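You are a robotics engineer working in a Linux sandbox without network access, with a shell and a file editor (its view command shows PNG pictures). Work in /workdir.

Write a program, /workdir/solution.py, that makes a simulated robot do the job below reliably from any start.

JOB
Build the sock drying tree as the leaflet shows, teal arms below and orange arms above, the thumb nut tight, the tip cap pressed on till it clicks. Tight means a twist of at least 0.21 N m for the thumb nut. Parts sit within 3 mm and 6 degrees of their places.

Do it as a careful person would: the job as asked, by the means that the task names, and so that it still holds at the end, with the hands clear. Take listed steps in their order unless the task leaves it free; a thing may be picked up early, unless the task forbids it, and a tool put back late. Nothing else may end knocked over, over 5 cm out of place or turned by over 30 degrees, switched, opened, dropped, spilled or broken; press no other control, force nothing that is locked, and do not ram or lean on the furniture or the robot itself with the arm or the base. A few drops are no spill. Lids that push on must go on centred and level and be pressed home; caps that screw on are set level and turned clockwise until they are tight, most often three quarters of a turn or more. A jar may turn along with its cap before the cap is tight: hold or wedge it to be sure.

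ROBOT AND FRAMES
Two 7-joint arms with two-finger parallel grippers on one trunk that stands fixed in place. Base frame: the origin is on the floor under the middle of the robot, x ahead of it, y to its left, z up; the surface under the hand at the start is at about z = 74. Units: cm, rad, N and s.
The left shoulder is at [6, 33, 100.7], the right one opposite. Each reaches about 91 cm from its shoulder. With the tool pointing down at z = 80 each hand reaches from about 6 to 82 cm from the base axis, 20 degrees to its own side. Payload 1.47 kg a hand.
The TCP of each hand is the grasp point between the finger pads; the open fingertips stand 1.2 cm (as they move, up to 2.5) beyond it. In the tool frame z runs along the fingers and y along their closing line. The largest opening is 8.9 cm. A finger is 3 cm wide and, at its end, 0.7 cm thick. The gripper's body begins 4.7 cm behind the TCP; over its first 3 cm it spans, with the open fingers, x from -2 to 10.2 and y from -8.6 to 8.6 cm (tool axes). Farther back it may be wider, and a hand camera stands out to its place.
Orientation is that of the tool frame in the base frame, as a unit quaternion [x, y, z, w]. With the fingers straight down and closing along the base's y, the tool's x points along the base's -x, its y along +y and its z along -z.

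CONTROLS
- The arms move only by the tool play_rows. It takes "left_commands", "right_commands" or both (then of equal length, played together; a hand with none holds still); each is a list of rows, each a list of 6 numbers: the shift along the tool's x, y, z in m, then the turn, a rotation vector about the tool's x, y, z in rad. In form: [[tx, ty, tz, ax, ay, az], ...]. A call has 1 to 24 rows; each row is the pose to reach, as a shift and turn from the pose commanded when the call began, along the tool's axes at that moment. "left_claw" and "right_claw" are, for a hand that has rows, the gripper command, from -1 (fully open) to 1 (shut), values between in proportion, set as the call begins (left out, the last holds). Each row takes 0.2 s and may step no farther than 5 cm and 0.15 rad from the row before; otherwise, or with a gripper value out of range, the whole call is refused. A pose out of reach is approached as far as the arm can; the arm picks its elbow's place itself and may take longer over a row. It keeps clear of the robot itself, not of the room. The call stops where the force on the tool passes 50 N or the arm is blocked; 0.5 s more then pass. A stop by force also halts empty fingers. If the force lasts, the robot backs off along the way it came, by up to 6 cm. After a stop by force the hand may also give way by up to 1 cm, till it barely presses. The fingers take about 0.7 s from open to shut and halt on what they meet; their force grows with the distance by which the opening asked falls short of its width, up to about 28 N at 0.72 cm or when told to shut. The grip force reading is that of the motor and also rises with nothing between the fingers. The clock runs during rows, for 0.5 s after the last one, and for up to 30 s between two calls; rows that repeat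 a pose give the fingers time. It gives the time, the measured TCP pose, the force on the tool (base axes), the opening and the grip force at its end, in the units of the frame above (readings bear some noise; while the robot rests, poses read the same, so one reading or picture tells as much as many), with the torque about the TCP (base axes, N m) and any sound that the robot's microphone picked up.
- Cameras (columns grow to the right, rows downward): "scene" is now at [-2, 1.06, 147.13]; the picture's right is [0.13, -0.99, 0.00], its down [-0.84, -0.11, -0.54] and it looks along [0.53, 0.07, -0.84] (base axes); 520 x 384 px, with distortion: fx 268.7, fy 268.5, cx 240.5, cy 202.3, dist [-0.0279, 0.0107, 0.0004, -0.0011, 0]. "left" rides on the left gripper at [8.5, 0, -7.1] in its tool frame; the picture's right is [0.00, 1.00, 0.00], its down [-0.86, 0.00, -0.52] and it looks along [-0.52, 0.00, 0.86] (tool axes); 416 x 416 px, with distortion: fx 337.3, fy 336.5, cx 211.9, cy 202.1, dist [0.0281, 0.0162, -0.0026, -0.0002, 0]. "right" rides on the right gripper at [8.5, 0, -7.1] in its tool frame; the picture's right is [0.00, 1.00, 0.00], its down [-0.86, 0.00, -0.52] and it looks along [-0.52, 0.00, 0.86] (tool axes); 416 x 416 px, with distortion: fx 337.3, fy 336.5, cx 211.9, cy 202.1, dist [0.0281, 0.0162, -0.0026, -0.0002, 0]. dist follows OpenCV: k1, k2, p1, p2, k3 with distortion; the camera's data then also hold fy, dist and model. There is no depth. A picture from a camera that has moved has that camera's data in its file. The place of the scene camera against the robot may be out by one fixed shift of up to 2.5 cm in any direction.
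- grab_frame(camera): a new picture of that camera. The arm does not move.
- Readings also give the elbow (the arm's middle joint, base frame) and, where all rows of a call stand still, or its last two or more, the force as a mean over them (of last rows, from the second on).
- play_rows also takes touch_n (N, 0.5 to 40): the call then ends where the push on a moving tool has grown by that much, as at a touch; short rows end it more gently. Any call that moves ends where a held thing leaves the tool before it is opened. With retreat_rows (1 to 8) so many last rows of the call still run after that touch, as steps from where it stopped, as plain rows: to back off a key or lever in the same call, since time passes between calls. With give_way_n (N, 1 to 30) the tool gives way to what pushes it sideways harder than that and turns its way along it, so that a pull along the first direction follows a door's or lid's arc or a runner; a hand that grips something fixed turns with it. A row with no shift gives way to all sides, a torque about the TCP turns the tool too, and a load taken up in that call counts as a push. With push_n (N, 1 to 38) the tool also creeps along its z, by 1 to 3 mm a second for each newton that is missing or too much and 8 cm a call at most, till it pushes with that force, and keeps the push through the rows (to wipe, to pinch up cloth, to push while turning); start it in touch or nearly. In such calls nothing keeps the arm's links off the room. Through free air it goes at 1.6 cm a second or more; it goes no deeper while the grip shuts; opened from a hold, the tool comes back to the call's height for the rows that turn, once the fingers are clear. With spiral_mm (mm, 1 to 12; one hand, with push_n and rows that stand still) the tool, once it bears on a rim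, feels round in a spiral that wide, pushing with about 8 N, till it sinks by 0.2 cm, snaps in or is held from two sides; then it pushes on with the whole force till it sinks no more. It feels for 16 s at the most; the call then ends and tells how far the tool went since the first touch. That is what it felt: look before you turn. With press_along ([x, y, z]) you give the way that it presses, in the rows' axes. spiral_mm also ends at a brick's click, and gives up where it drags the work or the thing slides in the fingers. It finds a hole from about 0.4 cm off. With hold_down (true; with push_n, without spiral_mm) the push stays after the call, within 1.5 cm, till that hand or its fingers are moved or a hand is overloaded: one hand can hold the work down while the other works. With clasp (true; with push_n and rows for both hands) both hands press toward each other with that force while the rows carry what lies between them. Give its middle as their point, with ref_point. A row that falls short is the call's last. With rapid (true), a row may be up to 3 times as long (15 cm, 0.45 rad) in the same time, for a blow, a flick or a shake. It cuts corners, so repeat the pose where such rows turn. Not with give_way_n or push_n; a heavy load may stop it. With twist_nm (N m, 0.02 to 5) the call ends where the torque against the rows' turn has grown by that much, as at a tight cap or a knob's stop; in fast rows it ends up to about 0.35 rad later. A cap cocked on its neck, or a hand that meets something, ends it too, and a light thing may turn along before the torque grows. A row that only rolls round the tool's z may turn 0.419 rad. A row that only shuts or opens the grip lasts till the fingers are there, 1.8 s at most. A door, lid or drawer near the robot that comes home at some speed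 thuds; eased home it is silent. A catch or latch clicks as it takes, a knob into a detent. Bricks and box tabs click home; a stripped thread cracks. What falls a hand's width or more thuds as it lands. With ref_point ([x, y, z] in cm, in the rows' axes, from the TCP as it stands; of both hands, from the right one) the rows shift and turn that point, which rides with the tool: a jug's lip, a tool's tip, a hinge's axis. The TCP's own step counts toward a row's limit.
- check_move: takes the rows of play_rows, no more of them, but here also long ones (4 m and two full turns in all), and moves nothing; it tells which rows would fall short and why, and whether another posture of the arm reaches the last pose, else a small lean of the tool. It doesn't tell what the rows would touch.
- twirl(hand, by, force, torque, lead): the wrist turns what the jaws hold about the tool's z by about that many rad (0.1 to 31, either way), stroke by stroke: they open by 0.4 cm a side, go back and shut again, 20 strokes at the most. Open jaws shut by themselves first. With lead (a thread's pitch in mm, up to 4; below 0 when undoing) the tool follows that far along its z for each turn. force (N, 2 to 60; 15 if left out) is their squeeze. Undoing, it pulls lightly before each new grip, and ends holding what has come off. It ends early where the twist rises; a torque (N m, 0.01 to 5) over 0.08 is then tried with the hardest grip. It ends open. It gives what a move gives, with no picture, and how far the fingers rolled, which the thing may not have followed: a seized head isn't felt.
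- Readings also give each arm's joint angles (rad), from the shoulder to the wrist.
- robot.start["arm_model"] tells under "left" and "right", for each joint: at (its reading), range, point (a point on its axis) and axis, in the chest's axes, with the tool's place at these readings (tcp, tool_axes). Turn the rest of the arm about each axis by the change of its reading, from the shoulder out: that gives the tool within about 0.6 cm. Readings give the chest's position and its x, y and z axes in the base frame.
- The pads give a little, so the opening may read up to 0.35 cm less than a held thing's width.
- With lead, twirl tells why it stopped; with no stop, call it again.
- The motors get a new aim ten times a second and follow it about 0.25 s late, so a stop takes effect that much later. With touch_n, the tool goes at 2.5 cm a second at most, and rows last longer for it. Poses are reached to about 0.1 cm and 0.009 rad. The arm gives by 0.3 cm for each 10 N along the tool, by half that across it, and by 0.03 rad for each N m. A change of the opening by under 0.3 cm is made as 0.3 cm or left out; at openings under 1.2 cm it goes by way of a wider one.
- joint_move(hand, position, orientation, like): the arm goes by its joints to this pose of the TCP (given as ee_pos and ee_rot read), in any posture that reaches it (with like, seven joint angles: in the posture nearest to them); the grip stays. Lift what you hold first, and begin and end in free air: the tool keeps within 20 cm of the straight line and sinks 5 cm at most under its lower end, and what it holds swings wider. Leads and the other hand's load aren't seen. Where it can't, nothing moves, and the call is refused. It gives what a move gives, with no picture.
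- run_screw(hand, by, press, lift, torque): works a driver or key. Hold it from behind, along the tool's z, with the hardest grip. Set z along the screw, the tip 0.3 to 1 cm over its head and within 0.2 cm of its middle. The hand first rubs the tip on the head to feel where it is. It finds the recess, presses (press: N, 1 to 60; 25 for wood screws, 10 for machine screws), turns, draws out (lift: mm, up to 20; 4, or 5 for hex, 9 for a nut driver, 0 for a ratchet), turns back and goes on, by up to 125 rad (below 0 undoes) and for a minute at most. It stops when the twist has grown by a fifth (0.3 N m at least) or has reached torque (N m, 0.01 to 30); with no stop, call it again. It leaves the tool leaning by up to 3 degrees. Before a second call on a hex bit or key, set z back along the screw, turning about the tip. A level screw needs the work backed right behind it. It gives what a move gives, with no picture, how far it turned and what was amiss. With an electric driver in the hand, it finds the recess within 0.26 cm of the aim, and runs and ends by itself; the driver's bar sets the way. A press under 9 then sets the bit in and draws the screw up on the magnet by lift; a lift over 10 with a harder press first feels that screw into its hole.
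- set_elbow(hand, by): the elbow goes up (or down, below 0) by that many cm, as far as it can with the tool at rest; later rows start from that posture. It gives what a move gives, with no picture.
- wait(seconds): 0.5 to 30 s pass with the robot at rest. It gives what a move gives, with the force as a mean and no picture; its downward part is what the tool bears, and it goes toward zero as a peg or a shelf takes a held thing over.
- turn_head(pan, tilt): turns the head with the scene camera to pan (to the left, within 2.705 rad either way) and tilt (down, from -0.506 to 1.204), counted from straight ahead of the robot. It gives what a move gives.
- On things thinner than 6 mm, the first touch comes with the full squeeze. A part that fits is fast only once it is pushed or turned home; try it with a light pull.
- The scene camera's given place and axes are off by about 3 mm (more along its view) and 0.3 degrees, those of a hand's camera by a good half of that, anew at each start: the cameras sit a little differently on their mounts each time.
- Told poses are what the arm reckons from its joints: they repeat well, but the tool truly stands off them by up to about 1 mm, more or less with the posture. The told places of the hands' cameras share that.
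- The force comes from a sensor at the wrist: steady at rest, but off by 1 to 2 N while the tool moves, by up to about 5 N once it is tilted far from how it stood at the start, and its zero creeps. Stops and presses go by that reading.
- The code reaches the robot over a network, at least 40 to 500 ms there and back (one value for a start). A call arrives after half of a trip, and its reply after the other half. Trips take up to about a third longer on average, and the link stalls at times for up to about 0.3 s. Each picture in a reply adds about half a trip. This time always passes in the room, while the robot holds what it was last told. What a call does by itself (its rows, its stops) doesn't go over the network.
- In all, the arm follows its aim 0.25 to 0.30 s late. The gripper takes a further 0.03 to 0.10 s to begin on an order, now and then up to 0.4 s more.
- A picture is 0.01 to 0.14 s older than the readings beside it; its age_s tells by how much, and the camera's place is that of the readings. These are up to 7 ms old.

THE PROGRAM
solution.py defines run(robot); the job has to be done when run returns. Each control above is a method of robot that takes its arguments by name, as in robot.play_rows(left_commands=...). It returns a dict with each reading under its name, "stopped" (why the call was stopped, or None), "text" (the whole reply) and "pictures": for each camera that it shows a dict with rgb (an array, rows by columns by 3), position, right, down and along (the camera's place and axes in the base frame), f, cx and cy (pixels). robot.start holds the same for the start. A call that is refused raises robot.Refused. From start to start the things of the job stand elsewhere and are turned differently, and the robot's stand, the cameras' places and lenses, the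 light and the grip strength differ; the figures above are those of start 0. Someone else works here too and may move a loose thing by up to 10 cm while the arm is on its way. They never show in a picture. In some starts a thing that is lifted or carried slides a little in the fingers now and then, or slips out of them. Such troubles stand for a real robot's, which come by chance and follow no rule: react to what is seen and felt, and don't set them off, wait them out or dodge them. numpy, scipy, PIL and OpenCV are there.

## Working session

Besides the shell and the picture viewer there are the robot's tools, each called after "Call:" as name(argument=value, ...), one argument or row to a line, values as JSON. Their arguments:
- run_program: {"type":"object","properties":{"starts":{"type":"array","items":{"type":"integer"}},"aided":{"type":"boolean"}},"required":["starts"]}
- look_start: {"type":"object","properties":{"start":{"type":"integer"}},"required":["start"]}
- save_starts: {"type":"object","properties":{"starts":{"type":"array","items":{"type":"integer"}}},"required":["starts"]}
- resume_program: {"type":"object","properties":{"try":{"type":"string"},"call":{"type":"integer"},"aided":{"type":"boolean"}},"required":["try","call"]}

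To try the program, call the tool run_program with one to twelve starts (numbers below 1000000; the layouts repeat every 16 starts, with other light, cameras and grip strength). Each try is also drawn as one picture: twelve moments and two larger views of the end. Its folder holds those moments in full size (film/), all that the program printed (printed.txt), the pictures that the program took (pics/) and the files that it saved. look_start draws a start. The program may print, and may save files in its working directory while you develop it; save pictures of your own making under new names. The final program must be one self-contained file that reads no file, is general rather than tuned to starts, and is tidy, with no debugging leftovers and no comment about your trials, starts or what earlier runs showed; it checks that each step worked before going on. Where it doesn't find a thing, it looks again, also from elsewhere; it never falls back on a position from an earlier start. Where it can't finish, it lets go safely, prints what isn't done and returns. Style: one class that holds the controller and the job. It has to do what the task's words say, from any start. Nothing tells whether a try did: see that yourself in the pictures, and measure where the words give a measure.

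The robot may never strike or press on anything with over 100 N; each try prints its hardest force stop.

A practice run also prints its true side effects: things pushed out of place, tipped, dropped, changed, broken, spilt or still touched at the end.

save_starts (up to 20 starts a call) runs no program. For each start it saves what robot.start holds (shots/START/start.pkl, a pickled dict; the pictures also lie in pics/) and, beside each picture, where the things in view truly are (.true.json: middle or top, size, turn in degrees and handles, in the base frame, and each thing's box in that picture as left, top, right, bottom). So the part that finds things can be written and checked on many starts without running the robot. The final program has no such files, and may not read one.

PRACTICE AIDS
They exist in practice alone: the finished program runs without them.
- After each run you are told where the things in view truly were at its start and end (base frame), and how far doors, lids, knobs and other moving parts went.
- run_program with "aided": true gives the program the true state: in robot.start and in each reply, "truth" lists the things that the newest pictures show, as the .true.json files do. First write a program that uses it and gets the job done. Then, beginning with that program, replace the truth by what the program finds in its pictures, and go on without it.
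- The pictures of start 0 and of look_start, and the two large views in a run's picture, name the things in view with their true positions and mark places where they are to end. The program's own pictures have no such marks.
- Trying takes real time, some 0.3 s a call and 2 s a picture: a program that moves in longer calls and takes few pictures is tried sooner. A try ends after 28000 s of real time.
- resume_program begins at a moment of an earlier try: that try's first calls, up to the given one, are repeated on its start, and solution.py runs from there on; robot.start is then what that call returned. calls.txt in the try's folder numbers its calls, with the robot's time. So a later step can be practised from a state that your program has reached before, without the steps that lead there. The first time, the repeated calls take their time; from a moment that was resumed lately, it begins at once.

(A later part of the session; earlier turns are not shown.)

```bash
cd /workdir; cat src/a_geom.py; cat src/c_motion.py
```

```text
"""Builds the sock drying tree with two arms.

Lengths are in cm and poses are 4 x 4 matrices in the base frame. The parts are
found by their colours, measured by fitting their edges in the hand cameras'
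pictures, and carried along paths that are checked against a model of the table.
"""
import functools
import itertools
import math
from types import SimpleNamespace as Record

import cv2
import numpy as np
from scipy.spatial.transform import Rotation

X, Y, Z = np.eye(3)
DOWN = np.diag([-1.0, 1.0, -1.0])
SIDE = {"left": 1, "right": -1}
OTHER = {"left": "right", "right": "left"}
TABLE_TOP, BOARD_TOP = 74.0, 75.2
WIDEST = 8.89


# ---------------------------------------------------------------- geometry

def unit(v):
    v = np.asarray(v, float)
    return v / (np.linalg.norm(v, axis=-1, keepdims=True) + 1e-12)


def turn(axis, degrees):
    return cv2.Rodrigues(np.asarray(axis, float) * math.radians(degrees))[0]


def pose(position=(0, 0, 0), rotation=None):
    t = np.eye(4)
    t[:3, 3] = position
    if rotation is not None:
        t[:3, :3] = rotation
    return t


def spin(axis, degrees):
    return pose(rotation=turn(axis, degrees))


def heading_of(t):
    return math.degrees(math.atan2(t[1, 0], t[0, 0]))


def inverse(t):
    return pose(-t[:3, :3].T @ t[:3, 3], t[:3, :3].T)


def apply(t, points):
    return np.asarray(points) @ t[:3, :3].T + t[:3, 3]


def step_pose(step):
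    """The pose that a shift and a rotation vector stand for."""
    return pose(step[:3], cv2.Rodrigues(np.asarray(step[3:], float))[0])


def step_between(a, b):
    """The shift and rotation vector that lead from pose a to pose b, in a's axes."""
    d = inverse(a) @ b
    return np.concatenate([d[:3, 3], Rotation.from_matrix(d[:3, :3]).as_rotvec()])


def as_rows(steps):
    """The steps in metres, with turns that go on smoothly past half a turn."""
    rows = np.array(steps, float) / [100, 100, 100, 1, 1, 1]
    for before, row in zip(rows[:, 3:], rows[1:, 3:]):
        if np.linalg.norm(row - before) > math.pi:
            row -= 2 * math.pi * unit(row)
    return rows.tolist()


def apart(a, b):
    """The distance and the angle in degrees between two poses."""
    step = step_between(a, b)
    return np.linalg.norm(step[:3]), math.degrees(np.linalg.norm(step[3:]))


def sits_at(t, seat):
    distance, angle = apart(seat, t)
    return distance < 0.45 and angle < 12


def straight(a, b, pace):
    """Poses on the straight way from a to b, at most pace apart."""
    step = step_between(a, b)
    count = max(1, math.ceil(max(np.linalg.norm(step[:3]) / pace, np.linalg.norm(step[3:]) / 0.13)))
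    return [a @ step_pose(step * k / count) for k in range(1, count + 1)]


def block(low, high):
    return Record(round=False, frame=pose(np.add(low, high) / 2), half=np.subtract(high, low) / 2)


def drum(radius, bottom, top):
    return Record(round=True, frame=pose(Z * (bottom + top) / 2), half=np.array([radius, radius, (top - bottom) / 2]))


def placed(solids, t):
    return [Record(round=s.round, frame=t @ s.frame, half=s.half) for s in solids]


def rod(a, b, radius):
    """A drum from point a to point b."""
    axis = unit(b - a)
    side = unit(np.cross(axis, X if abs(axis[0]) < 0.9 else Y))
    return placed([drum(radius, 0, np.linalg.norm(b - a))], pose(a, np.array([side, np.cross(axis, side), axis]).T))[0]


def balls_in(low, high, radius):
    """Balls (x, y, z, radius) that fill a box."""
    spans = [np.linspace(a + radius, b - radius, 1 + math.ceil(max(0, b - a - 2 * radius - 1e-6) / (1.3 * radius)))
             for a, b in zip(low, high)]
    return np.array([[*centre, radius] for centre in itertools.product(*spans)])


def moved(balls, t):
    return np.hstack([apply(t, balls[:, :3]), balls[:, 3:]])


def stack(solids):
    return Record(frames=np.array([s.frame for s in solids]), half=np.array([s.half for s in solids]),
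                  round=np.array([s.round for s in solids]))


def clearance(balls, world):
    """The least gap between the balls and a stack of solids, or 5 if it is more."""
    centres, reach = world.frames[:, :3, 3], np.einsum("mij,mj->mi", np.abs(world.frames[:, :3, :3]), world.half) + 5
    low, high = (balls[:, :3] - balls[:, 3:]).min(0), (balls[:, :3] + balls[:, 3:]).max(0)
    near = ((centres + reach > low) & (centres - reach < high)).all(1)
    q = np.abs((balls[:, :3] - centres[near, None]) @ world.frames[near, :3, :3])
    drums = world.round[near]
    q[drums, :, 0] = np.hypot(q[drums, :, 0], q[drums, :, 1])
    q[drums, :, 1] = 0
    q -= world.half[near, None]
    gaps = np.linalg.norm(np.maximum(q, 0), axis=2) + np.minimum(q.max(2), 0) - balls[:, 3]
    return gaps.min(initial=5.0)


def hidden(points, eye, solids):
    """Tells for each point whether a solid stands between it and the eye."""
    out = np.zeros(len(points), bool)
    for s in solids:
        back = inverse(s.frame)
        p = apply(back, points)
        d = apply(back, eye) - p + 1e-9
        first, second = (-s.half - p) / d, (s.half - p) / d
        near, far = np.minimum(first, second), np.maximum(first, second)
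        if s.round:
            a, b = (d[:, :2] ** 2).sum(1), (p[:, :2] * d[:, :2]).sum(1)
            root = np.sqrt(np.maximum(b * b - a * ((p[:, :2] ** 2).sum(1) - s.half[0] ** 2), 0))
            near[:, :2], far[:, :2] = ((-b - root) / a)[:, None], ((-b + root) / a)[:, None]
        out |= np.maximum(near.max(1), 0) < np.minimum(far.min(1), 1) - 1e-4
    return out


# ------------------------------------------------------------------ shapes
# An edge is a row of: point, tangent, the normals of its two faces, bevel.
# A profile is a row of: radius, height and the normal's two parts, on a turned surface.

def segment(p, q, a, b, bevel=0.0):
    p, q = np.asarray(p, float), np.asarray(q, float)
    count = max(8 if bevel else 4, round(np.linalg.norm(q - p) / 0.3))
    s = (np.arange(count)[:, None] + 0.9) / (count + 0.8)
    return np.hstack([p + s * (q - p), np.tile([*unit(q - p), *a, *b, bevel], (count, 1))])


def ring(radius, z, up, side=1):
    count = max(24, round(radius * 18))
    out = np.array([[math.cos(a), math.sin(a), 0] for a in np.arange(count) * 2 * math.pi / count])
    return np.hstack([out * radius + Z * z, np.cross(Z, out), np.tile(Z * up, (count, 1)), out * side, np.zeros((count, 1))])


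def box_edges(low, high, bevel=0.0, skip=None):
    """The edges of a box, without those of the face skip = (axis, sign)."""
    ends = {-1: np.add(low, bevel), 1: np.subtract(high, bevel)}
    rows = []
    for (i, j, k), sj, sk in itertools.product(((0, 1, 2), (1, 0, 2), (2, 0, 1)), (-1, 1), (-1, 1)):
        if skip not in ((j, sj), (k, sk)):
            p = ends[-1].copy()
            p[j], p[k] = ends[sj][j], ends[sk][k]
            q = p.copy()
            q[i] = ends[1][i]
            rows.append(segment(p, q, np.eye(3)[k] * sk, np.eye(3)[j] * sj, bevel))
    return np.vstack(rows)


def square_rim(centre, width, degrees, up):
    rows = []
    for k in range(4):
        out, along = turn(Z, degrees + 90 * k)[:, :2].T * width / 2
        rows.append(segment(centre + out - along, centre + out + along, Z * up, -unit(out)))
    return np.vstack(rows)


def wall(radius, bottom, top):
    return np.array([[radius, z, 1, 0] for z in np.linspace(bottom, top, 4 + round((top - bottom) * 3))[1:-1]])


def turned_shape(kind, colour, radius, height, edges, profile=None):
    h = height / 2
    r = min(radius, h, 0.7)
    balls = balls_in([-radius, -radius, -h], [radius, radius, h], r)
    balls[:, :2] *= np.minimum(1, (radius - r) / (np.hypot(balls[:, 0], balls[:, 1]) + 1e-9))[:, None]
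    return Record(kind=kind, colour=colour, width=2 * radius, height=height, edges=np.vstack(edges), balls=balls,
                  profile=wall(radius, -h, h) if profile is None else profile, solids=[drum(radius, -h, h)])


def tube_shape(kind, colour, radius, bore, height):
    edges = [ring(r, up * height / 2, up, side) for r, side in ((radius, 1), (bore, -1)) for up in (1, -1)]
    return turned_shape(kind, colour, radius, height, edges)


def hub_shape(colour, socket_turn):
    edges = []
    for up in (1, -1):
        edges += [ring(2.9, up * 0.8, up), square_rim(Z * up * 0.8, 1.27, 0, up)]
        edges += [square_rim(turn(Z, socket_turn + 90 * k) @ [2.0, 0, up * 0.8], 0.85, socket_turn, up) for k in range(4)]
    shape = turned_shape("hub", colour, 2.9, 1.6, edges)
    shape.sockets = [spin(Z, socket_turn + 90 * k) @ pose([2.0, 0, 0.8]) for k in range(4)]
    return shape


def cap_shape():
    dome = [[math.cos(a), 0.4 + 0.65 * math.sin(a), 0.65 * math.cos(a), math.sin(a)] for a in np.radians(np.arange(4, 90, 6))]
    edges = [ring(1.0, -1.05, -1), ring(0.42, -1.05, -1, -1)]
    return turned_shape("cap", "yellow", 1.0, 2.1, edges, np.vstack([wall(1.0, -1.05, 0.4), dome]))


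def arm_shape(colour, length, clips):
    """An arm: the origin is where the peg meets the bar, x runs along the bar and z is up."""
    bar, peg = ([-0.38, -0.5, 0], [length - 0.38, 0.5, 0.81]), ([-0.38, -0.38, -1.4], [0.38, 0.38, 0])
    prongs = [([x - 0.55, -0.3, -2.7], [x + 0.55, 0.3, 0]) for x in clips]
    return Record(kind="arm", colour=colour, width=1.0, length=length, clips=clips, profile=np.zeros((0, 4)),
                  edges=np.vstack([box_edges(*bar, 0.1), box_edges(*peg, skip=(2, 1))]),
                  solids=[block(np.add(bar[0], 0.04), np.subtract(bar[1], 0.04))] + [block(*b) for b in [peg] + prongs],
                  balls=np.vstack([balls_in(*bar, 0.4), balls_in(*peg, 0.38)] + [balls_in(*b, 0.3) for b in prongs]))


def stand_shape():
    """The foot with its pole: the origin is on the board, under the pole."""
    pole = [-0.59, -0.59, 2.95], [0.59, 0.59, SHOULDER]
    rim = [s for a in range(0, 360, 18) for s in placed([block([8.0, -1.33, 0], [8.4, 1.33, 2.2])], spin(Z, a))]
    return Record(kind="stand", profile=wall(0.38, SHOULDER, POLE_TOP - 0.3),
                  edges=np.vstack([ring(8.42, 2.25, 1), ring(8.03, 2.25, 1, -1), box_edges(*pole, skip=(2, -1)), ring(0.29, POLE_TOP, 1)]),
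                  solids=[drum(8.4, 0, TRAY_FLOOR), *rim, drum(1.77, 0, 2.95), block(*pole), drum(0.3, SHOULDER, POLE_TOP - 0.05)])


def leaflet_shape():
    """The leaflet on its easel: the origin is the middle of its lower edge."""
    lean = spin(Y, 30)
    corners, front = apply(lean, [[0, -21, 0], [0, 21, 0], [0, 21, 30], [0, -21, 30]]), -lean[:3, 0]
    sides = [segment(p, q, front, unit(0.05 * unit((p + q) / 2 - corners.mean(0)) - front)) for p, q in zip(corners, np.roll(corners, 1, 0))]
    return Record(edges=np.vstack(sides)[::3], profile=np.zeros((0, 4)), lean=lean,
                  solids=placed([block([0.1, -20.9, 0.1], [0.6, 20.9, 29.9])], lean) + [block([0.2, -21.5, -0.5], [14, 21.5, -0.1])])


def board_solids():
    """The table and the work board with its racks, from the middle of the foot."""
    solids = [block([-80, -120, -10], [80, 120, TABLE_TOP - BOARD_TOP]), block([-16, -39, -5], [14, 39, 0])]
    solids += [block([-14.5, y - 0.3, 0], [3, y + 0.3, 3.25]) for y in (30.85, 20.6, -20.6, -27.85)]
    for side in (1, -1):
        solids += placed([drum(0.7, 0, 1.5)], pose([9.5, side * 17, 0])) + placed([drum(1.9, 0, 0.8)], pose([9.45, side * 24.5, 0]))
    return solids


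TRAY_FLOOR, SHOULDER, POLE_TOP = 1.0, 21.5, 24.35
# How far the hand has to lead a part down before the pole's square shaft guides it.
LEAD_IN = POLE_TOP - SHOULDER + 1.8
# The walls to the right of the table and behind it, from the middle of the foot, with room to spare.
WALLS = [block([-120, -100, -75], [90, -64, 120]), block([54, -100, -75], [90, 120, 120])]
STAND, LEAFLET = stand_shape(), leaflet_shape()
SHAPES = {
    "long spacer": tube_shape("spacer", "white", 1.4, 0.9, 7.5),
    "short spacer": tube_shape("spacer", "white", 1.4, 0.9, 5.0),
    "teal hub": hub_shape("teal", 0),
    "orange hub": hub_shape("orange", 45),
    "teal arm": arm_shape("teal", 12.75, (4.0, 7.3, 10.6)),
    "orange arm": arm_shape("orange", 9.75, (4.0, 7.6)),
    "lock disc": tube_shape("disc", "grey", 2.8, 0.9, 0.6),
    "thumb nut": tube_shape("nut", "black", 1.5, 0.425, 1.4),
    "tip cap": cap_shape(),
}
STEPS = ["long spacer", "teal hub", *["teal arm"] * 4, "lock disc", "short spacer",
         "orange hub", *["orange arm"] * 4, "lock disc", "thumb nut", "tip cap"]
LEVELS = [2.95, 10.45, *[12.1] * 4, 13.0, 13.6, 18.6, *[20.2] * 4, 21.15, 21.7, 23.45]
THREAD_LENGTH, THREAD_PITCH = 0.7, 0.125
TIGHT = 0.21
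NUT_GAP = 4.2
# Degrees by which the nut takes the upper arms along: till it is snug, and from there till it is tight.
EARLY_DRAG, LATE_DRAG = 1.2, 0.5
# Degrees by which a hub can turn on the pole.
HUB_PLAY = 3.2

# Spots to look at, from the middle of the foot: x, y, and the heading and slant of the view.
INNER_SPOTS = [(4, 3, 130, 35), (-8, 5, 40, 30)]
OUTER_SPOTS = [(9, 14, 180, 14), (7, 35, 180, 14), (-3, 33, 135, 14), (-7, 27, 60, 14)]


# ----------------------------------------------------------------- gripper

def fingertip(gap):
    """How far the fingertips stand beyond the TCP at this opening."""
    return math.sqrt(5.5 ** 2 - (gap / 2 - 0.9) ** 2) - 3.0


def finger_boxes(gap):
    """The lower and upper corners of the boxes that the fingers fill, in the tool frame."""
    tip, boxes = fingertip(gap), []
    for half_width, thickness, start, end in ((1.5, 0.7, 1.2, 0), (1.5, 1.5, 4.5, 1), (1.3, 2.8, 6.5, 4), (1.3, 4.2, 9.5, 5.5)):
        for a, b in ((gap / 2, gap / 2 + thickness), (-gap / 2 - thickness, -gap / 2)):
            boxes.append(([-half_width, a, tip - start], [half_width, b, tip - end]))
    return boxes


# The gripper's body and camera: boxes in the tool frame, each with the radius of its corners.
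BODY = [([-2.3, -4.8, -7], [2.3, 4.8, -4.7], 1.0), ([-3.2, -5, -10], [3.2, 5, -6.2], 1.5), ([-3.9, -5, -17], [3.9, 5, -9], 2.5),
        ([-5.7, -2.5, -12], [-2, 2.5, -8.2], 1.0), ([6.8, -2, -10], [10.6, 2, -5.8], 1.0), ([3, -1.5, -13], [9.5, 1.5, -8.5], 1.5)]
BODY_BALLS = np.vstack([balls_in(*box) for box in BODY])


def hand_solids(gap):
    """The gripper with its camera and the wrist as solids in the tool frame."""
    return [block(*box[:2]) for box in finger_boxes(gap) + BODY] + [drum(6, -33, -17)]


@functools.lru_cache(maxsize=64)
def hand_balls(gap):
    """The gripper with its camera as balls in the tool frame."""
    corners = [[x, y * side, fingertip(gap), 0] for x in (-1.5, 1.5) for y in (gap / 2, gap / 2 + 0.6) for side in (1, -1)]
    fingers = [balls_in(low, high, min(high[1] - low[1], 2.6) / 2) for low, high in finger_boxes(gap)]
    return np.vstack([corners, *fingers, BODY_BALLS])


def strain(posture):
    """A cost that grows as the wrist nears the end of its roll and as the arm stretches."""
    return 0.1 * abs(posture[6]) + 3 * max(0, abs(posture[6]) - 2.4) + 0.5 * max(0, 1.2 - posture[3])


def handy(hand, heading):
    """The heading or its opposite, whichever the hand looks from more easily."""
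    return heading if math.cos(math.radians(heading - SIDE[hand] * 60)) > 0 else heading + 180
< truncated lines 349-478 >
...)
            joints[:6] = joints[:6].clip(low[:6], high[:6])
        return None

    def easy_posture(self, hand, goal):
        """The joint angles for the goal with the elbow up."""
        model = self.model[hand]
        x, y, _ = apply(inverse(self.chest) @ goal, [0, 0, -24.7]) - model["point"][0]
        return self.solve(hand, goal, np.array([math.atan2(y, max(x, 10)) * model["axis"][0][2], -0.2, 0, 2.0, 0, 1.35, -2.5]))

    def arm_balls(self, hand, joints):
        """The elbow, the forearm, which bulges to one side at both its ends, and the wrist."""
        tool, points, axes = self.forward(hand, joints)
        axes = axes * SIDE[hand]
        forearm = points[5] + np.array([[25, 0], [21, 0], [17, 0], [13, 0], [9, 4], [5, 5], [0, 4.5], [0, -1]]) @ axes[4:6]
        wrist = [*np.linspace(points[5], apply(tool, -Z * 24.7), 4), *apply(tool, np.linspace(-Z * 26.5, -Z * 17, 5))]
        return np.array([[*points[3], 11], [*(forearm[0] + 6 * axes[3]), 6], *([*centre, 5] for centre in [*forearm, *wrist])])

    # ---------------------------------------------------------------- planning

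    def things(self, *without):
        """The solids of the stand, the leaflet and the parts, wherever they are."""
        solids = ([] if self.stand is None else placed(STAND.solids, self.stand)) + self.leaflet
        for part in self.parts:
            if part.pose is not None and not any(part is other for other in without):
                solids += placed(part.shape.solids, part.pose)
        return solids

    def screens(self, part):
        """All that may hide the part in a picture or be taken for it. The tray's floor is taken only for grey and white."""
        return self.things(part)[0 if part.shape.colour in ("grey", "white") else 1:]

    def world(self, hand, *without):
        """All that this hand must keep clear of."""
        other, part = OTHER[hand], self.held[OTHER[hand]]
        load = [] if part is None or part.pose is not None else placed(part.shape.solids, part.grip)
        points = self.forward(other, self.joints(other))[1]
        links = [rod(points[1] - Z * 27, points[1], 10), rod(points[1], points[3], 10), rod(points[3], points[5], 8)]
        return stack(self.ground + self.room + self.things(*without) + links + placed(hand_solids(self.gap(other)) + load, self.aim[other]))

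    def load_balls(self, hand):
        """The hand and what it holds, in the tool frame."""
        balls, part = hand_balls(self.gap(hand)), self.held[hand]
        return balls if part is None else np.vstack([balls, moved(part.shape.balls, part.grip)])

    def sweep(self, hand, start, end):
        """The tool's poses on the way between two postures, close enough for one row each."""
        count = 1
        while True:
            poses = [self.forward(hand, q)[0] for q in np.linspace(start, end, count + 1)]
            worst = max(max(distance / 3.5, angle / 7.2) for distance, angle in map(apart, poses, poses[1:]))
            if worst <= 1:
                return poses[1:]
            count = math.ceil(count * worst)

    def detours(self, hand, start, goal):
        """Lists of poses to go by, the simplest first."""
        shoulder = self.forward(hand, self.joints(hand))[1][0]

        def over(t, z, inward):
            position = t[:3, 3] + unit((shoulder - t[:3, 3]) * [1, 1, 0]) * inward
            return pose([*position[:2], max(z, position[2])], t[:3, :3])

        yield []
        for z, inward in itertools.product((92, 100, 106, 112), (0, 8)):
            yield from ([over(start, z, inward)], [over(goal, z, inward)], [over(start, z, inward), over(goal, z, inward)])
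        for back in (6, 12):
            near = [t @ pose(-Z * back) for t in (start, goal)]
            yield [near[0], *(over(t, 108, 0) for t in near), near[1]]
        for distance, heading in itertools.product((4, 9, 14), range(0, 360, 30)):
            near = pose(turn(Z, heading) @ X * distance) @ start
            yield [near, over(near, 108, 0), over(goal, 108, 0)]
        for _ in range(60):
            near = [pose(self.random.uniform([-8, -8, 0], [8, 8, 8])) @ t @ pose(-Z * self.random.uniform(0, 8)) for t in (start, goal)]
            high = [over(t, self.random.uniform(100, 116), self.random.uniform(0, 15)) for t in near]
            yield [near[0], *high, near[1]]

    def routes(self, hand, start, posture, goal):
        """Lists of poses that lead the hand and its load through free air from the start, with the arm in this posture, to the goal."""
        world, load = self.world(hand), self.load_balls(hand)
        ends = [(t[:3, 3], clearance(moved(load, t), world)) for t in (start, goal)]
        if ends[1][1] < 0.2 or self.solve(hand, goal, posture) is None and self.easy_posture(hand, goal) is None:
            return

        def free(t, spare):
            margin = min(spare, *(gap - 0.3 + 0.15 * np.linalg.norm(t[:3, 3] - end) for end, gap in ends))
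            return clearance(moved(load, t), world) > margin

        for spare, stops in itertools.product((1.5, 0.6), self.detours(hand, start, goal)):
            joints, path = posture, []
            for stop in [*stops, goal]:
                target = self.solve(hand, stop, joints)
                if target is None:
                    break
                poses = self.sweep(hand, joints, target)
                if not all(free(t, spare) for t in poses):
                    break
                joints, path = target, path + poses + [stop]
            else:
                postures = self.drift(hand, path, posture)
                if len(postures) > len(path) and self.arm_clear(hand, postures, world):
                    yield path

    def route(self, hand, goal):
        """The simplest route on which the robot itself finds that the arm gets through, or None."""
        for path in itertools.islice(self.routes(hand, self.aim[hand], self.joints(hand), goal), 6):
            steps = [step_between(self.aim[hand], t) for t in path[::-math.ceil(len(path) / 24)][::-1]]
            try:
                verdict = self.robot.check_move(**{hand + "_commands": as_rows(steps)})["text"]
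            except self.robot.Refused:
                self.note("check refused", at=goal[:3, 3])
                continue
            if "short" not in verdict:
                return path
            self.note("out of reach", at=goal[:3, 3], rows=len(steps), text=verdict)
        return None

    def drift(self, hand, path, joints=None):
        """The arm's posture now, or the one given, and those that it drifts to as it follows the path, as far as it reaches."""
        postures = [self.joints(hand) if joints is None else joints]
        for t in path:
            joints = self.solve(hand, t, postures[-1])
            if joints is None:
                break
            postures.append(joints)
        return postures

    def arm_clear(self, hand, postures, world):
        """Tells whether the arm stays clear, or comes clear, as it goes through these postures."""
        least = clearance(self.arm_balls(hand, postures[0]), world) - 0.3
        return all(clearance(self.arm_balls(hand, q), world) > min(0, least + 0.25 * k) for k, q in enumerate(postures))

    # ------------------------------------------------------------------ motion

    def send(self, hand, steps, gap=None, **options):
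        """Plays steps from the hand's aim as one call; tells whether the tool got to the last one."""
        call = {hand + "_commands": as_rows(steps), **options}
        if gap is not None:
            call[hand + "_claw"] = float(np.clip(1 - 2 * gap / WIDEST, -1, 1))
        self.reply = self.robot.play_rows(**call)
        self.clicks += sum(line.startswith("heard") and ("snap" in line or "click" in line) for line in self.reply["text"].splitlines())
        goal = self.aim[hand] @ step_pose(steps[-1])
        distance, angle = apart(self.tool(hand), goal)
        in_step = not self.reply["stopped"] and "push_n" not in options and distance < 0.17 and angle < 1
        self.aim[hand] = goal if in_step else self.tool(hand)
        return not self.reply["stopped"] and distance < 0.4 and angle < 2

    def play(self, hand, poses, gap=None, **options):
        """Moves the tool through the poses; tells whether it got to the last one."""
        return all(self.send(hand, [step_between(self.aim[hand], t) for t in poses[first:first + 22]], gap, **options)
                   for first in range(0, len(poses), 22))

    def roll(self, hand, angle, pitch=0.0, **options):
        """Turns the tool about its own axis, along a thread of this pitch."""
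        count = max(1, math.ceil(abs(angle) / 0.4))
        return self.send(hand, [[0, 0, pitch * a / (2 * math.pi), 0, 0, a] for a in np.linspace(0, angle, count + 1)[1:]], **options)

    def trim(self, hand, goal):
        """Goes to the goal, and makes up for what the readings say is missing."""
        if not self.line(hand, goal):
            return False
        error = goal[:3, 3] - self.tool(hand)[:3, 3]
        return np.abs(error[:2]).max() < 0.055 or self.shift(hand, error)

    def line(self, hand, goal, pace=3.0, **options):
        return self.play(hand, straight(self.aim[hand], goal, pace), **options)

    def shift(self, hand, offset, pace=3.0, **options):
        return self.line(hand, pose(offset) @ self.aim[hand], pace, **options)

    def set_gap(self, hand, gap):
        if abs(self.gap(hand) - gap) > 0.3 or gap == 0:
            self.play(hand, [self.aim[hand]] * 3, gap)

    def follow(self, hand, path, may_relax=False):
        """Plays the path, slowly where there is little room, for as long as the arm's true posture allows; tells whether it got to the end.

        A twisted upper arm may swing the elbow either way. So it goes toward such a posture by short pieces, and breaks off to untwist if it may.
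        """
        world, load, path = self.world(hand), self.load_balls(hand), [self.aim[hand], *path]
        paces = [max(1, 2.4 * clearance(moved(load, t), world)) for t in path]
        path = [t for k in range(len(path) - 1) for t in straight(*path[k:k + 2], min(paces[k:k + 2]))]
        while path:
            twisted = any(abs(posture[2]) > 1 for posture in self.drift(hand, path))
            if twisted and may_relax and abs(self.joints(hand)[2]) > 0.5 and self.relax(hand):
                return False
            count = 5 if twisted else 22
            piece, path = path[:count], path[count:]
            if not self.play(hand, piece) or not self.arm_clear(hand, self.drift(hand, path), world):
                self.note("follow ended", left=len(path), joints=self.joints(hand))
                return False
        return True

    def travel(self, hand, goal):
        """Takes the hand to the goal on a checked path; tells whether it got there."""
        for attempt in range(5):
            path = self.route(hand, goal)
            if path is None and self.relax(hand):
                path = self.route(hand, goal)
            if path is None and self.come_near(hand, goal):
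                path = self.route(hand, goal)
            if path is None:
                return False
            if self.follow(hand, path, may_relax=attempt < 2):
                return True
            if self.reply["stopped"]:
                return False
        return False

    def come_near(self, hand, goal):
        """Goes to a place high over the goal from which the arm in its easy posture gets there; tells whether it did."""
        for roll in (50, -50):
            stage = pose(Z * max(0, 112 - goal[2, 3])) @ goal @ spin(Z, roll)
            posture = self.easy_posture(hand, stage)
            if posture is not None and any(self.routes(hand, stage, posture, goal)) and (path := self.route(hand, stage)):
                self.note("come near", at=goal[:3, 3])
                if not self.follow(hand, path):
                    return False
                self.relax(hand)
                return True
        return False

    def relax(self, hand):
        """Brings the elbow back to its easy place if there is room for it; tells whether it did."""
        t = self.aim[hand]
        posture = self.easy_posture(hand, t)
        if posture is None or not 0.2 < np.abs(posture - self.joints(hand)).max() < 3:
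            return False
        world, load = self.world(hand), self.load_balls(hand)
        least = min(2, clearance(self.arm_balls(hand, self.joints(hand)), world) - 0.3)
        for q in np.linspace(self.joints(hand), posture, 12):
            if clearance(moved(load, self.forward(hand, q)[0]), world) < 2 or clearance(self.arm_balls(hand, q), world) < least:
                return False
        try:
            self.reply = self.robot.joint_move(hand=hand, position=t[:3, 3].tolist(), like=posture.tolist(),
                                               orientation=Rotation.from_matrix(t[:3, :3]).as_quat().tolist())
        except self.robot.Refused:
            return False
        return True

    def park(self, hand):
        """Takes the hand out of the way, if need be by way of a high place where its elbow has room to swing."""
        home = pose([40, SIDE[hand] * 42, 112], turn(Z, SIDE[hand] * 60) @ DOWN)
        for _ in range(4):
            if apart(self.aim[hand], home)[0] < 1 or self.travel(hand, home):
                break
            x, y, z, heading = self.random.uniform([32, 0, 114, 10], [44, 30, 122, 110])
            self.travel(hand, pose([x, SIDE[hand] * y, z], turn(Z, SIDE[hand] * heading) @ DOWN))
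            self.note("unstick", hand=hand, joints=self.joints(hand), at=self.tool(hand)[:3, 3])
        self.relax(hand)

    # ----------------------------------------------------------------- looking

    def look(self, camera):
        """A picture, which knows where the fingers and what they hold are in the way."""
        view = make_view(self.robot.grab_frame(camera=camera)["pictures"][camera])
        if camera in SIDE:
            view.hand, view.tool = camera, view.told @ inverse(self.mount[camera])
            view.frame = view.told @ self.mount_error[camera]
            view.fingers = placed([block(np.subtract(low, 0.08), np.add(high, 0.08)) for low, high in finger_boxes(self.gap(camera))], view.tool)
            if self.held[camera] is not None:
                view.load = placed(self.held[camera].shape.solids, view.tool @ self.held[camera].grip)
            if camera in self.white:
                sort_colours(view, self.white[camera])
        return view

    def viewpoint(self, hand, target, distance, heading, slant, aside=8.0):
        """The tool pose at which the camera sees the target from this heading, slanting from straight down."""
        sight = turn(Z, heading) @ turn(Y, -slant)
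        camera = pose(target + sight @ Z * distance, sight @ turn(Y, -aside) @ np.array([Y, X, -Z]).T)
        return camera @ inverse(self.mount[hand])
```

```bash
cd /workdir; sed -n 345,409p src/a_geom.py; sed -n 1,70p src/c_motion.py
```

```text
def handy(hand, heading):
    """The heading or its opposite, whichever the hand looks from more easily."""
    return heading if math.cos(math.radians(heading - SIDE[hand] * 60)) > 0 else heading + 180


def staleness(part, hand, tool):
    """A cost that grows with each earlier try at the part by this hand, the more so the more alike it was."""
    differences = [apart(tool, tried) for used, tried in part.misses if used == hand]
    return sum(0.3 + 0.5 * (distance < 0.6) + 0.6 * (angle < 25) for distance, angle in differences)


def grasps(shape):
    """Ways to hold the shape: the tool's pose in the shape's frame, the width and a cost.

    A rough grasp is good enough to move the thing, but not to fit it.
    """
    ways = []

    def add(spot, rotation, width, aside, depth, cost, rough=False):
        tool = pose(spot, rotation) @ pose([-aside, 0, depth - fingertip(width)])
        ways.append(Record(tool=tool, pinch=pose(spot, rotation), width=width, cost=cost, rough=rough))

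    def add_rough(spot, rotation, lean, width, cost):
        """For things that lie flat: the fingers' lowest corners reach just below the spot."""
        sine, cosine = math.sin(math.radians(lean)), math.cos(math.radians(lean))
        for drop in (0.7, 0.38, 0.18):
            for aside in [drop * sine - 1.5 * np.sign(lean)] if lean else [0, 1, -1]:
                add(spot, rotation, width, aside, drop * cosine, cost + abs(lean) / 60 + 0.3 * abs(aside) + 0.3 / drop, rough=True)

    if shape.kind == "arm":
        end = shape.length - 0.38
        for heading, lean in itertools.product((0, 180), range(-75, 76, 15)):
            rotation = turn(Z, heading) @ turn(Y, lean) @ DOWN
            for x, depth in itertools.product(np.arange(-1, end + 1, 0.5), (1.6, 1.0, 0.6)):
                cost = 0.25 * max(x, 6 - x) + abs(lean) / 60 + 0.8 / depth
                add([x, 0, 0.4], rotation, 1.0, 0, depth, cost, rough=not 3 <= x < end - 1 or abs(lean) > 45)
            for x in np.arange(end - 1, 0, -1.5):
                add_rough([x, 0, 0.3], turn(X, 180) @ rotation, lean, 1.0, 0.25 * (end - x))
            for side in (turn(X, 90), turn(X, -90)):
                add_rough([0, 0, -0.3], side @ rotation, lean, 2.2, 2.5)
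                add_rough([end - 0.5, 0, 0.4], side @ rotation, lean, 0.8, 3.0)
                for x in shape.clips:
                    add_rough([x, 0, -0.95], side @ rotation, lean, 3.5, 0.25 * (end - x))
                    add_rough([x, 0, -1.6], side @ turn(Z, 90) @ rotation, lean, 1.1, 4 + 0.25 * (end - x))
        return ways
    if shape.kind == "cap":
        for heading, lean, side in itertools.product(range(0, 360, 15), range(90, 181, 15), (1, -1)):
            add(-Z * (0.5 if lean > 90 else 1.0), turn(Z, heading) @ turn(Y, side * lean) @ DOWN, shape.width, 0, 0.3, 6 + 4 * (lean > 150), rough=True)
    for heading, lean in itertools.product(range(0, 360, 15), range(-75, 76, 15)):
        lying = turn(X, -90) @ turn(Z, heading) @ turn(Y, lean) @ DOWN
        across, _, along = np.abs(lying[:, 1]).round(3)
        if shape.kind == "cap":
            add_rough(-Z * 0.25 * across, lying, lean, across + 1.45 * along + math.hypot(across, 0.65 * along), 4 + 2 * along)
        elif shape.kind == "spacer" and heading % 90 == 0:
            for z in [0] if along > 0.5 else [0, shape.height / 2 - 1, 1 - shape.height / 2]:
                add_rough(Z * z, lying, lean, across * shape.width + along * shape.height, 4 + 2 * along)
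    spots = {"spacer": (shape.height / 2 - 1.0, 0), "cap": (-0.2,)}.get(shape.kind, (0,))
    for (k, z), heading, lean in itertools.product(enumerate(spots), range(0, 360, 15), range(-90, 91, 15)):
        rotation = turn(Z, heading) @ turn(Y, lean) @ DOWN
        for depth, aside in itertools.product((1.2, 0.9, 0.6, 0.4, 0.18), {0, -0.8 * np.sign(lean)}):
            add(Z * z, rotation, shape.width, aside, depth, abs(lean) / 30 + 0.6 / depth + 0.3 * k + 0.3 * abs(aside))
        if 0 < abs(lean) < 90:
            add_rough(Z * z, rotation, lean, shape.width, 3)
    return ways


class SockTree:
    """The controller of both arms and the job that they do."""

    def __init__(self, robot):
        self.robot = robot
        self.reply = robot.start
        self.model = robot.start["arm_model"]
        self.chest = pose(robot.start["chest position"], np.array(robot.start["chest axes"]).T)
        self.aim = {hand: self.tool(hand) for hand in SIDE}
        self.mount = {hand: inverse(self.tool(hand)) @ make_view(robot.start["pictures"][hand]).told for hand in SIDE}
        self.mount_error = {hand: np.eye(4) for hand in SIDE}
        self.held = {hand: None for hand in SIDE}
        self.white = {}
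        self.ground = [block([-80, -120, 60], [150, 120, BOARD_TOP + POLE_TOP + 0.5])]
        self.room = [s for hand in SIDE for s in placed([drum(9, -40, 11)], self.chest @ pose(self.model[hand]["point"][0]))]
        self.room += placed([drum(8, -40, 55)], self.chest @ pose(-X * 5))
        self.leaflet = []
        self.board = self.stand = None
        self.parts = [Record(name=name, shape=SHAPES[name], pose=None, seat=None, seen=False, fitted=False, misses=[]) for name in STEPS]
        self.clicks, self.twist_borne = 0, 0.0
        self.random = np.random.default_rng(0)

    # ---------------------------------------------------------------- readings

    def tool(self, hand):
        return pose(self.reply[hand + "_ee_pos"], Rotation.from_quat(self.reply[hand + "_ee_rot"]).as_matrix())

    def joints(self, hand):
        return np.array(self.reply[hand + "_joint angles"])

    def gap(self, hand):
        return self.reply[hand + "_finger_gap"]

    def force(self, hand):
        return np.array(self.reply[hand + "_contact_force"])

    # -------------------------------------------------------------- kinematics

    def forward(self, hand, joints):
        """The tool's pose at these joint angles, and a point and the axis of each joint."""
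        model, t, points, axes = self.model[hand], self.chest, [], []
        for point, axis, change in zip(np.array(model["point"]), np.array(model["axis"]), joints - model["at"]):
            points.append(apply(t, point))
            axes.append(t[:3, :3] @ axis)
            rotation = cv2.Rodrigues(axis * change)[0]
            t = t @ pose(point - rotation @ point, rotation)
        return t @ pose(model["tcp"], np.array(model["tool_axes"]).T), np.array(points), np.array(axes)

    def solve(self, hand, goal, joints):
        """The joint angles for the goal that are come to from these, or None if it is out of reach."""
        ends = np.array(self.model[hand]["range"]).T
        low, high = ends + [[0.12], [-0.12]]
        low[3], high[3] = 0.55, 2.7
        low, high, joints = np.where(joints < low, ends[0] - 0.02, low), np.where(joints > high, ends[1] + 0.02, high), joints.copy()
        for _ in range(40):
            t, points, axes = self.forward(hand, joints)
            error = (step_between(t, goal).reshape(2, 3) @ t[:3, :3].T).ravel() / [30, 30, 30, 1, 1, 1]
            if np.linalg.norm(error) < 0.003:
                joints[6] = (joints[6] + math.pi) % (2 * math.pi) - math.pi
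                return joints if low[6] < joints[6] < high[6] else None
            jacobian = np.vstack([np.cross(axes, t[:3, 3] - points).T / 30, axes.T])
            roll = error[3:] @ axes[6]
            if abs(roll) > 0.5:
                joints[6] += roll
                continue
            change = jacobian.T @ np.linalg.solve(jacobian @ jacobian.T + 0.002 * np.eye(6), error)
            joints += change / max(1, np.abs(change).max() / 0.25)
            joints[:6] = joints[:6].clip(low[:6], high[:6])
```

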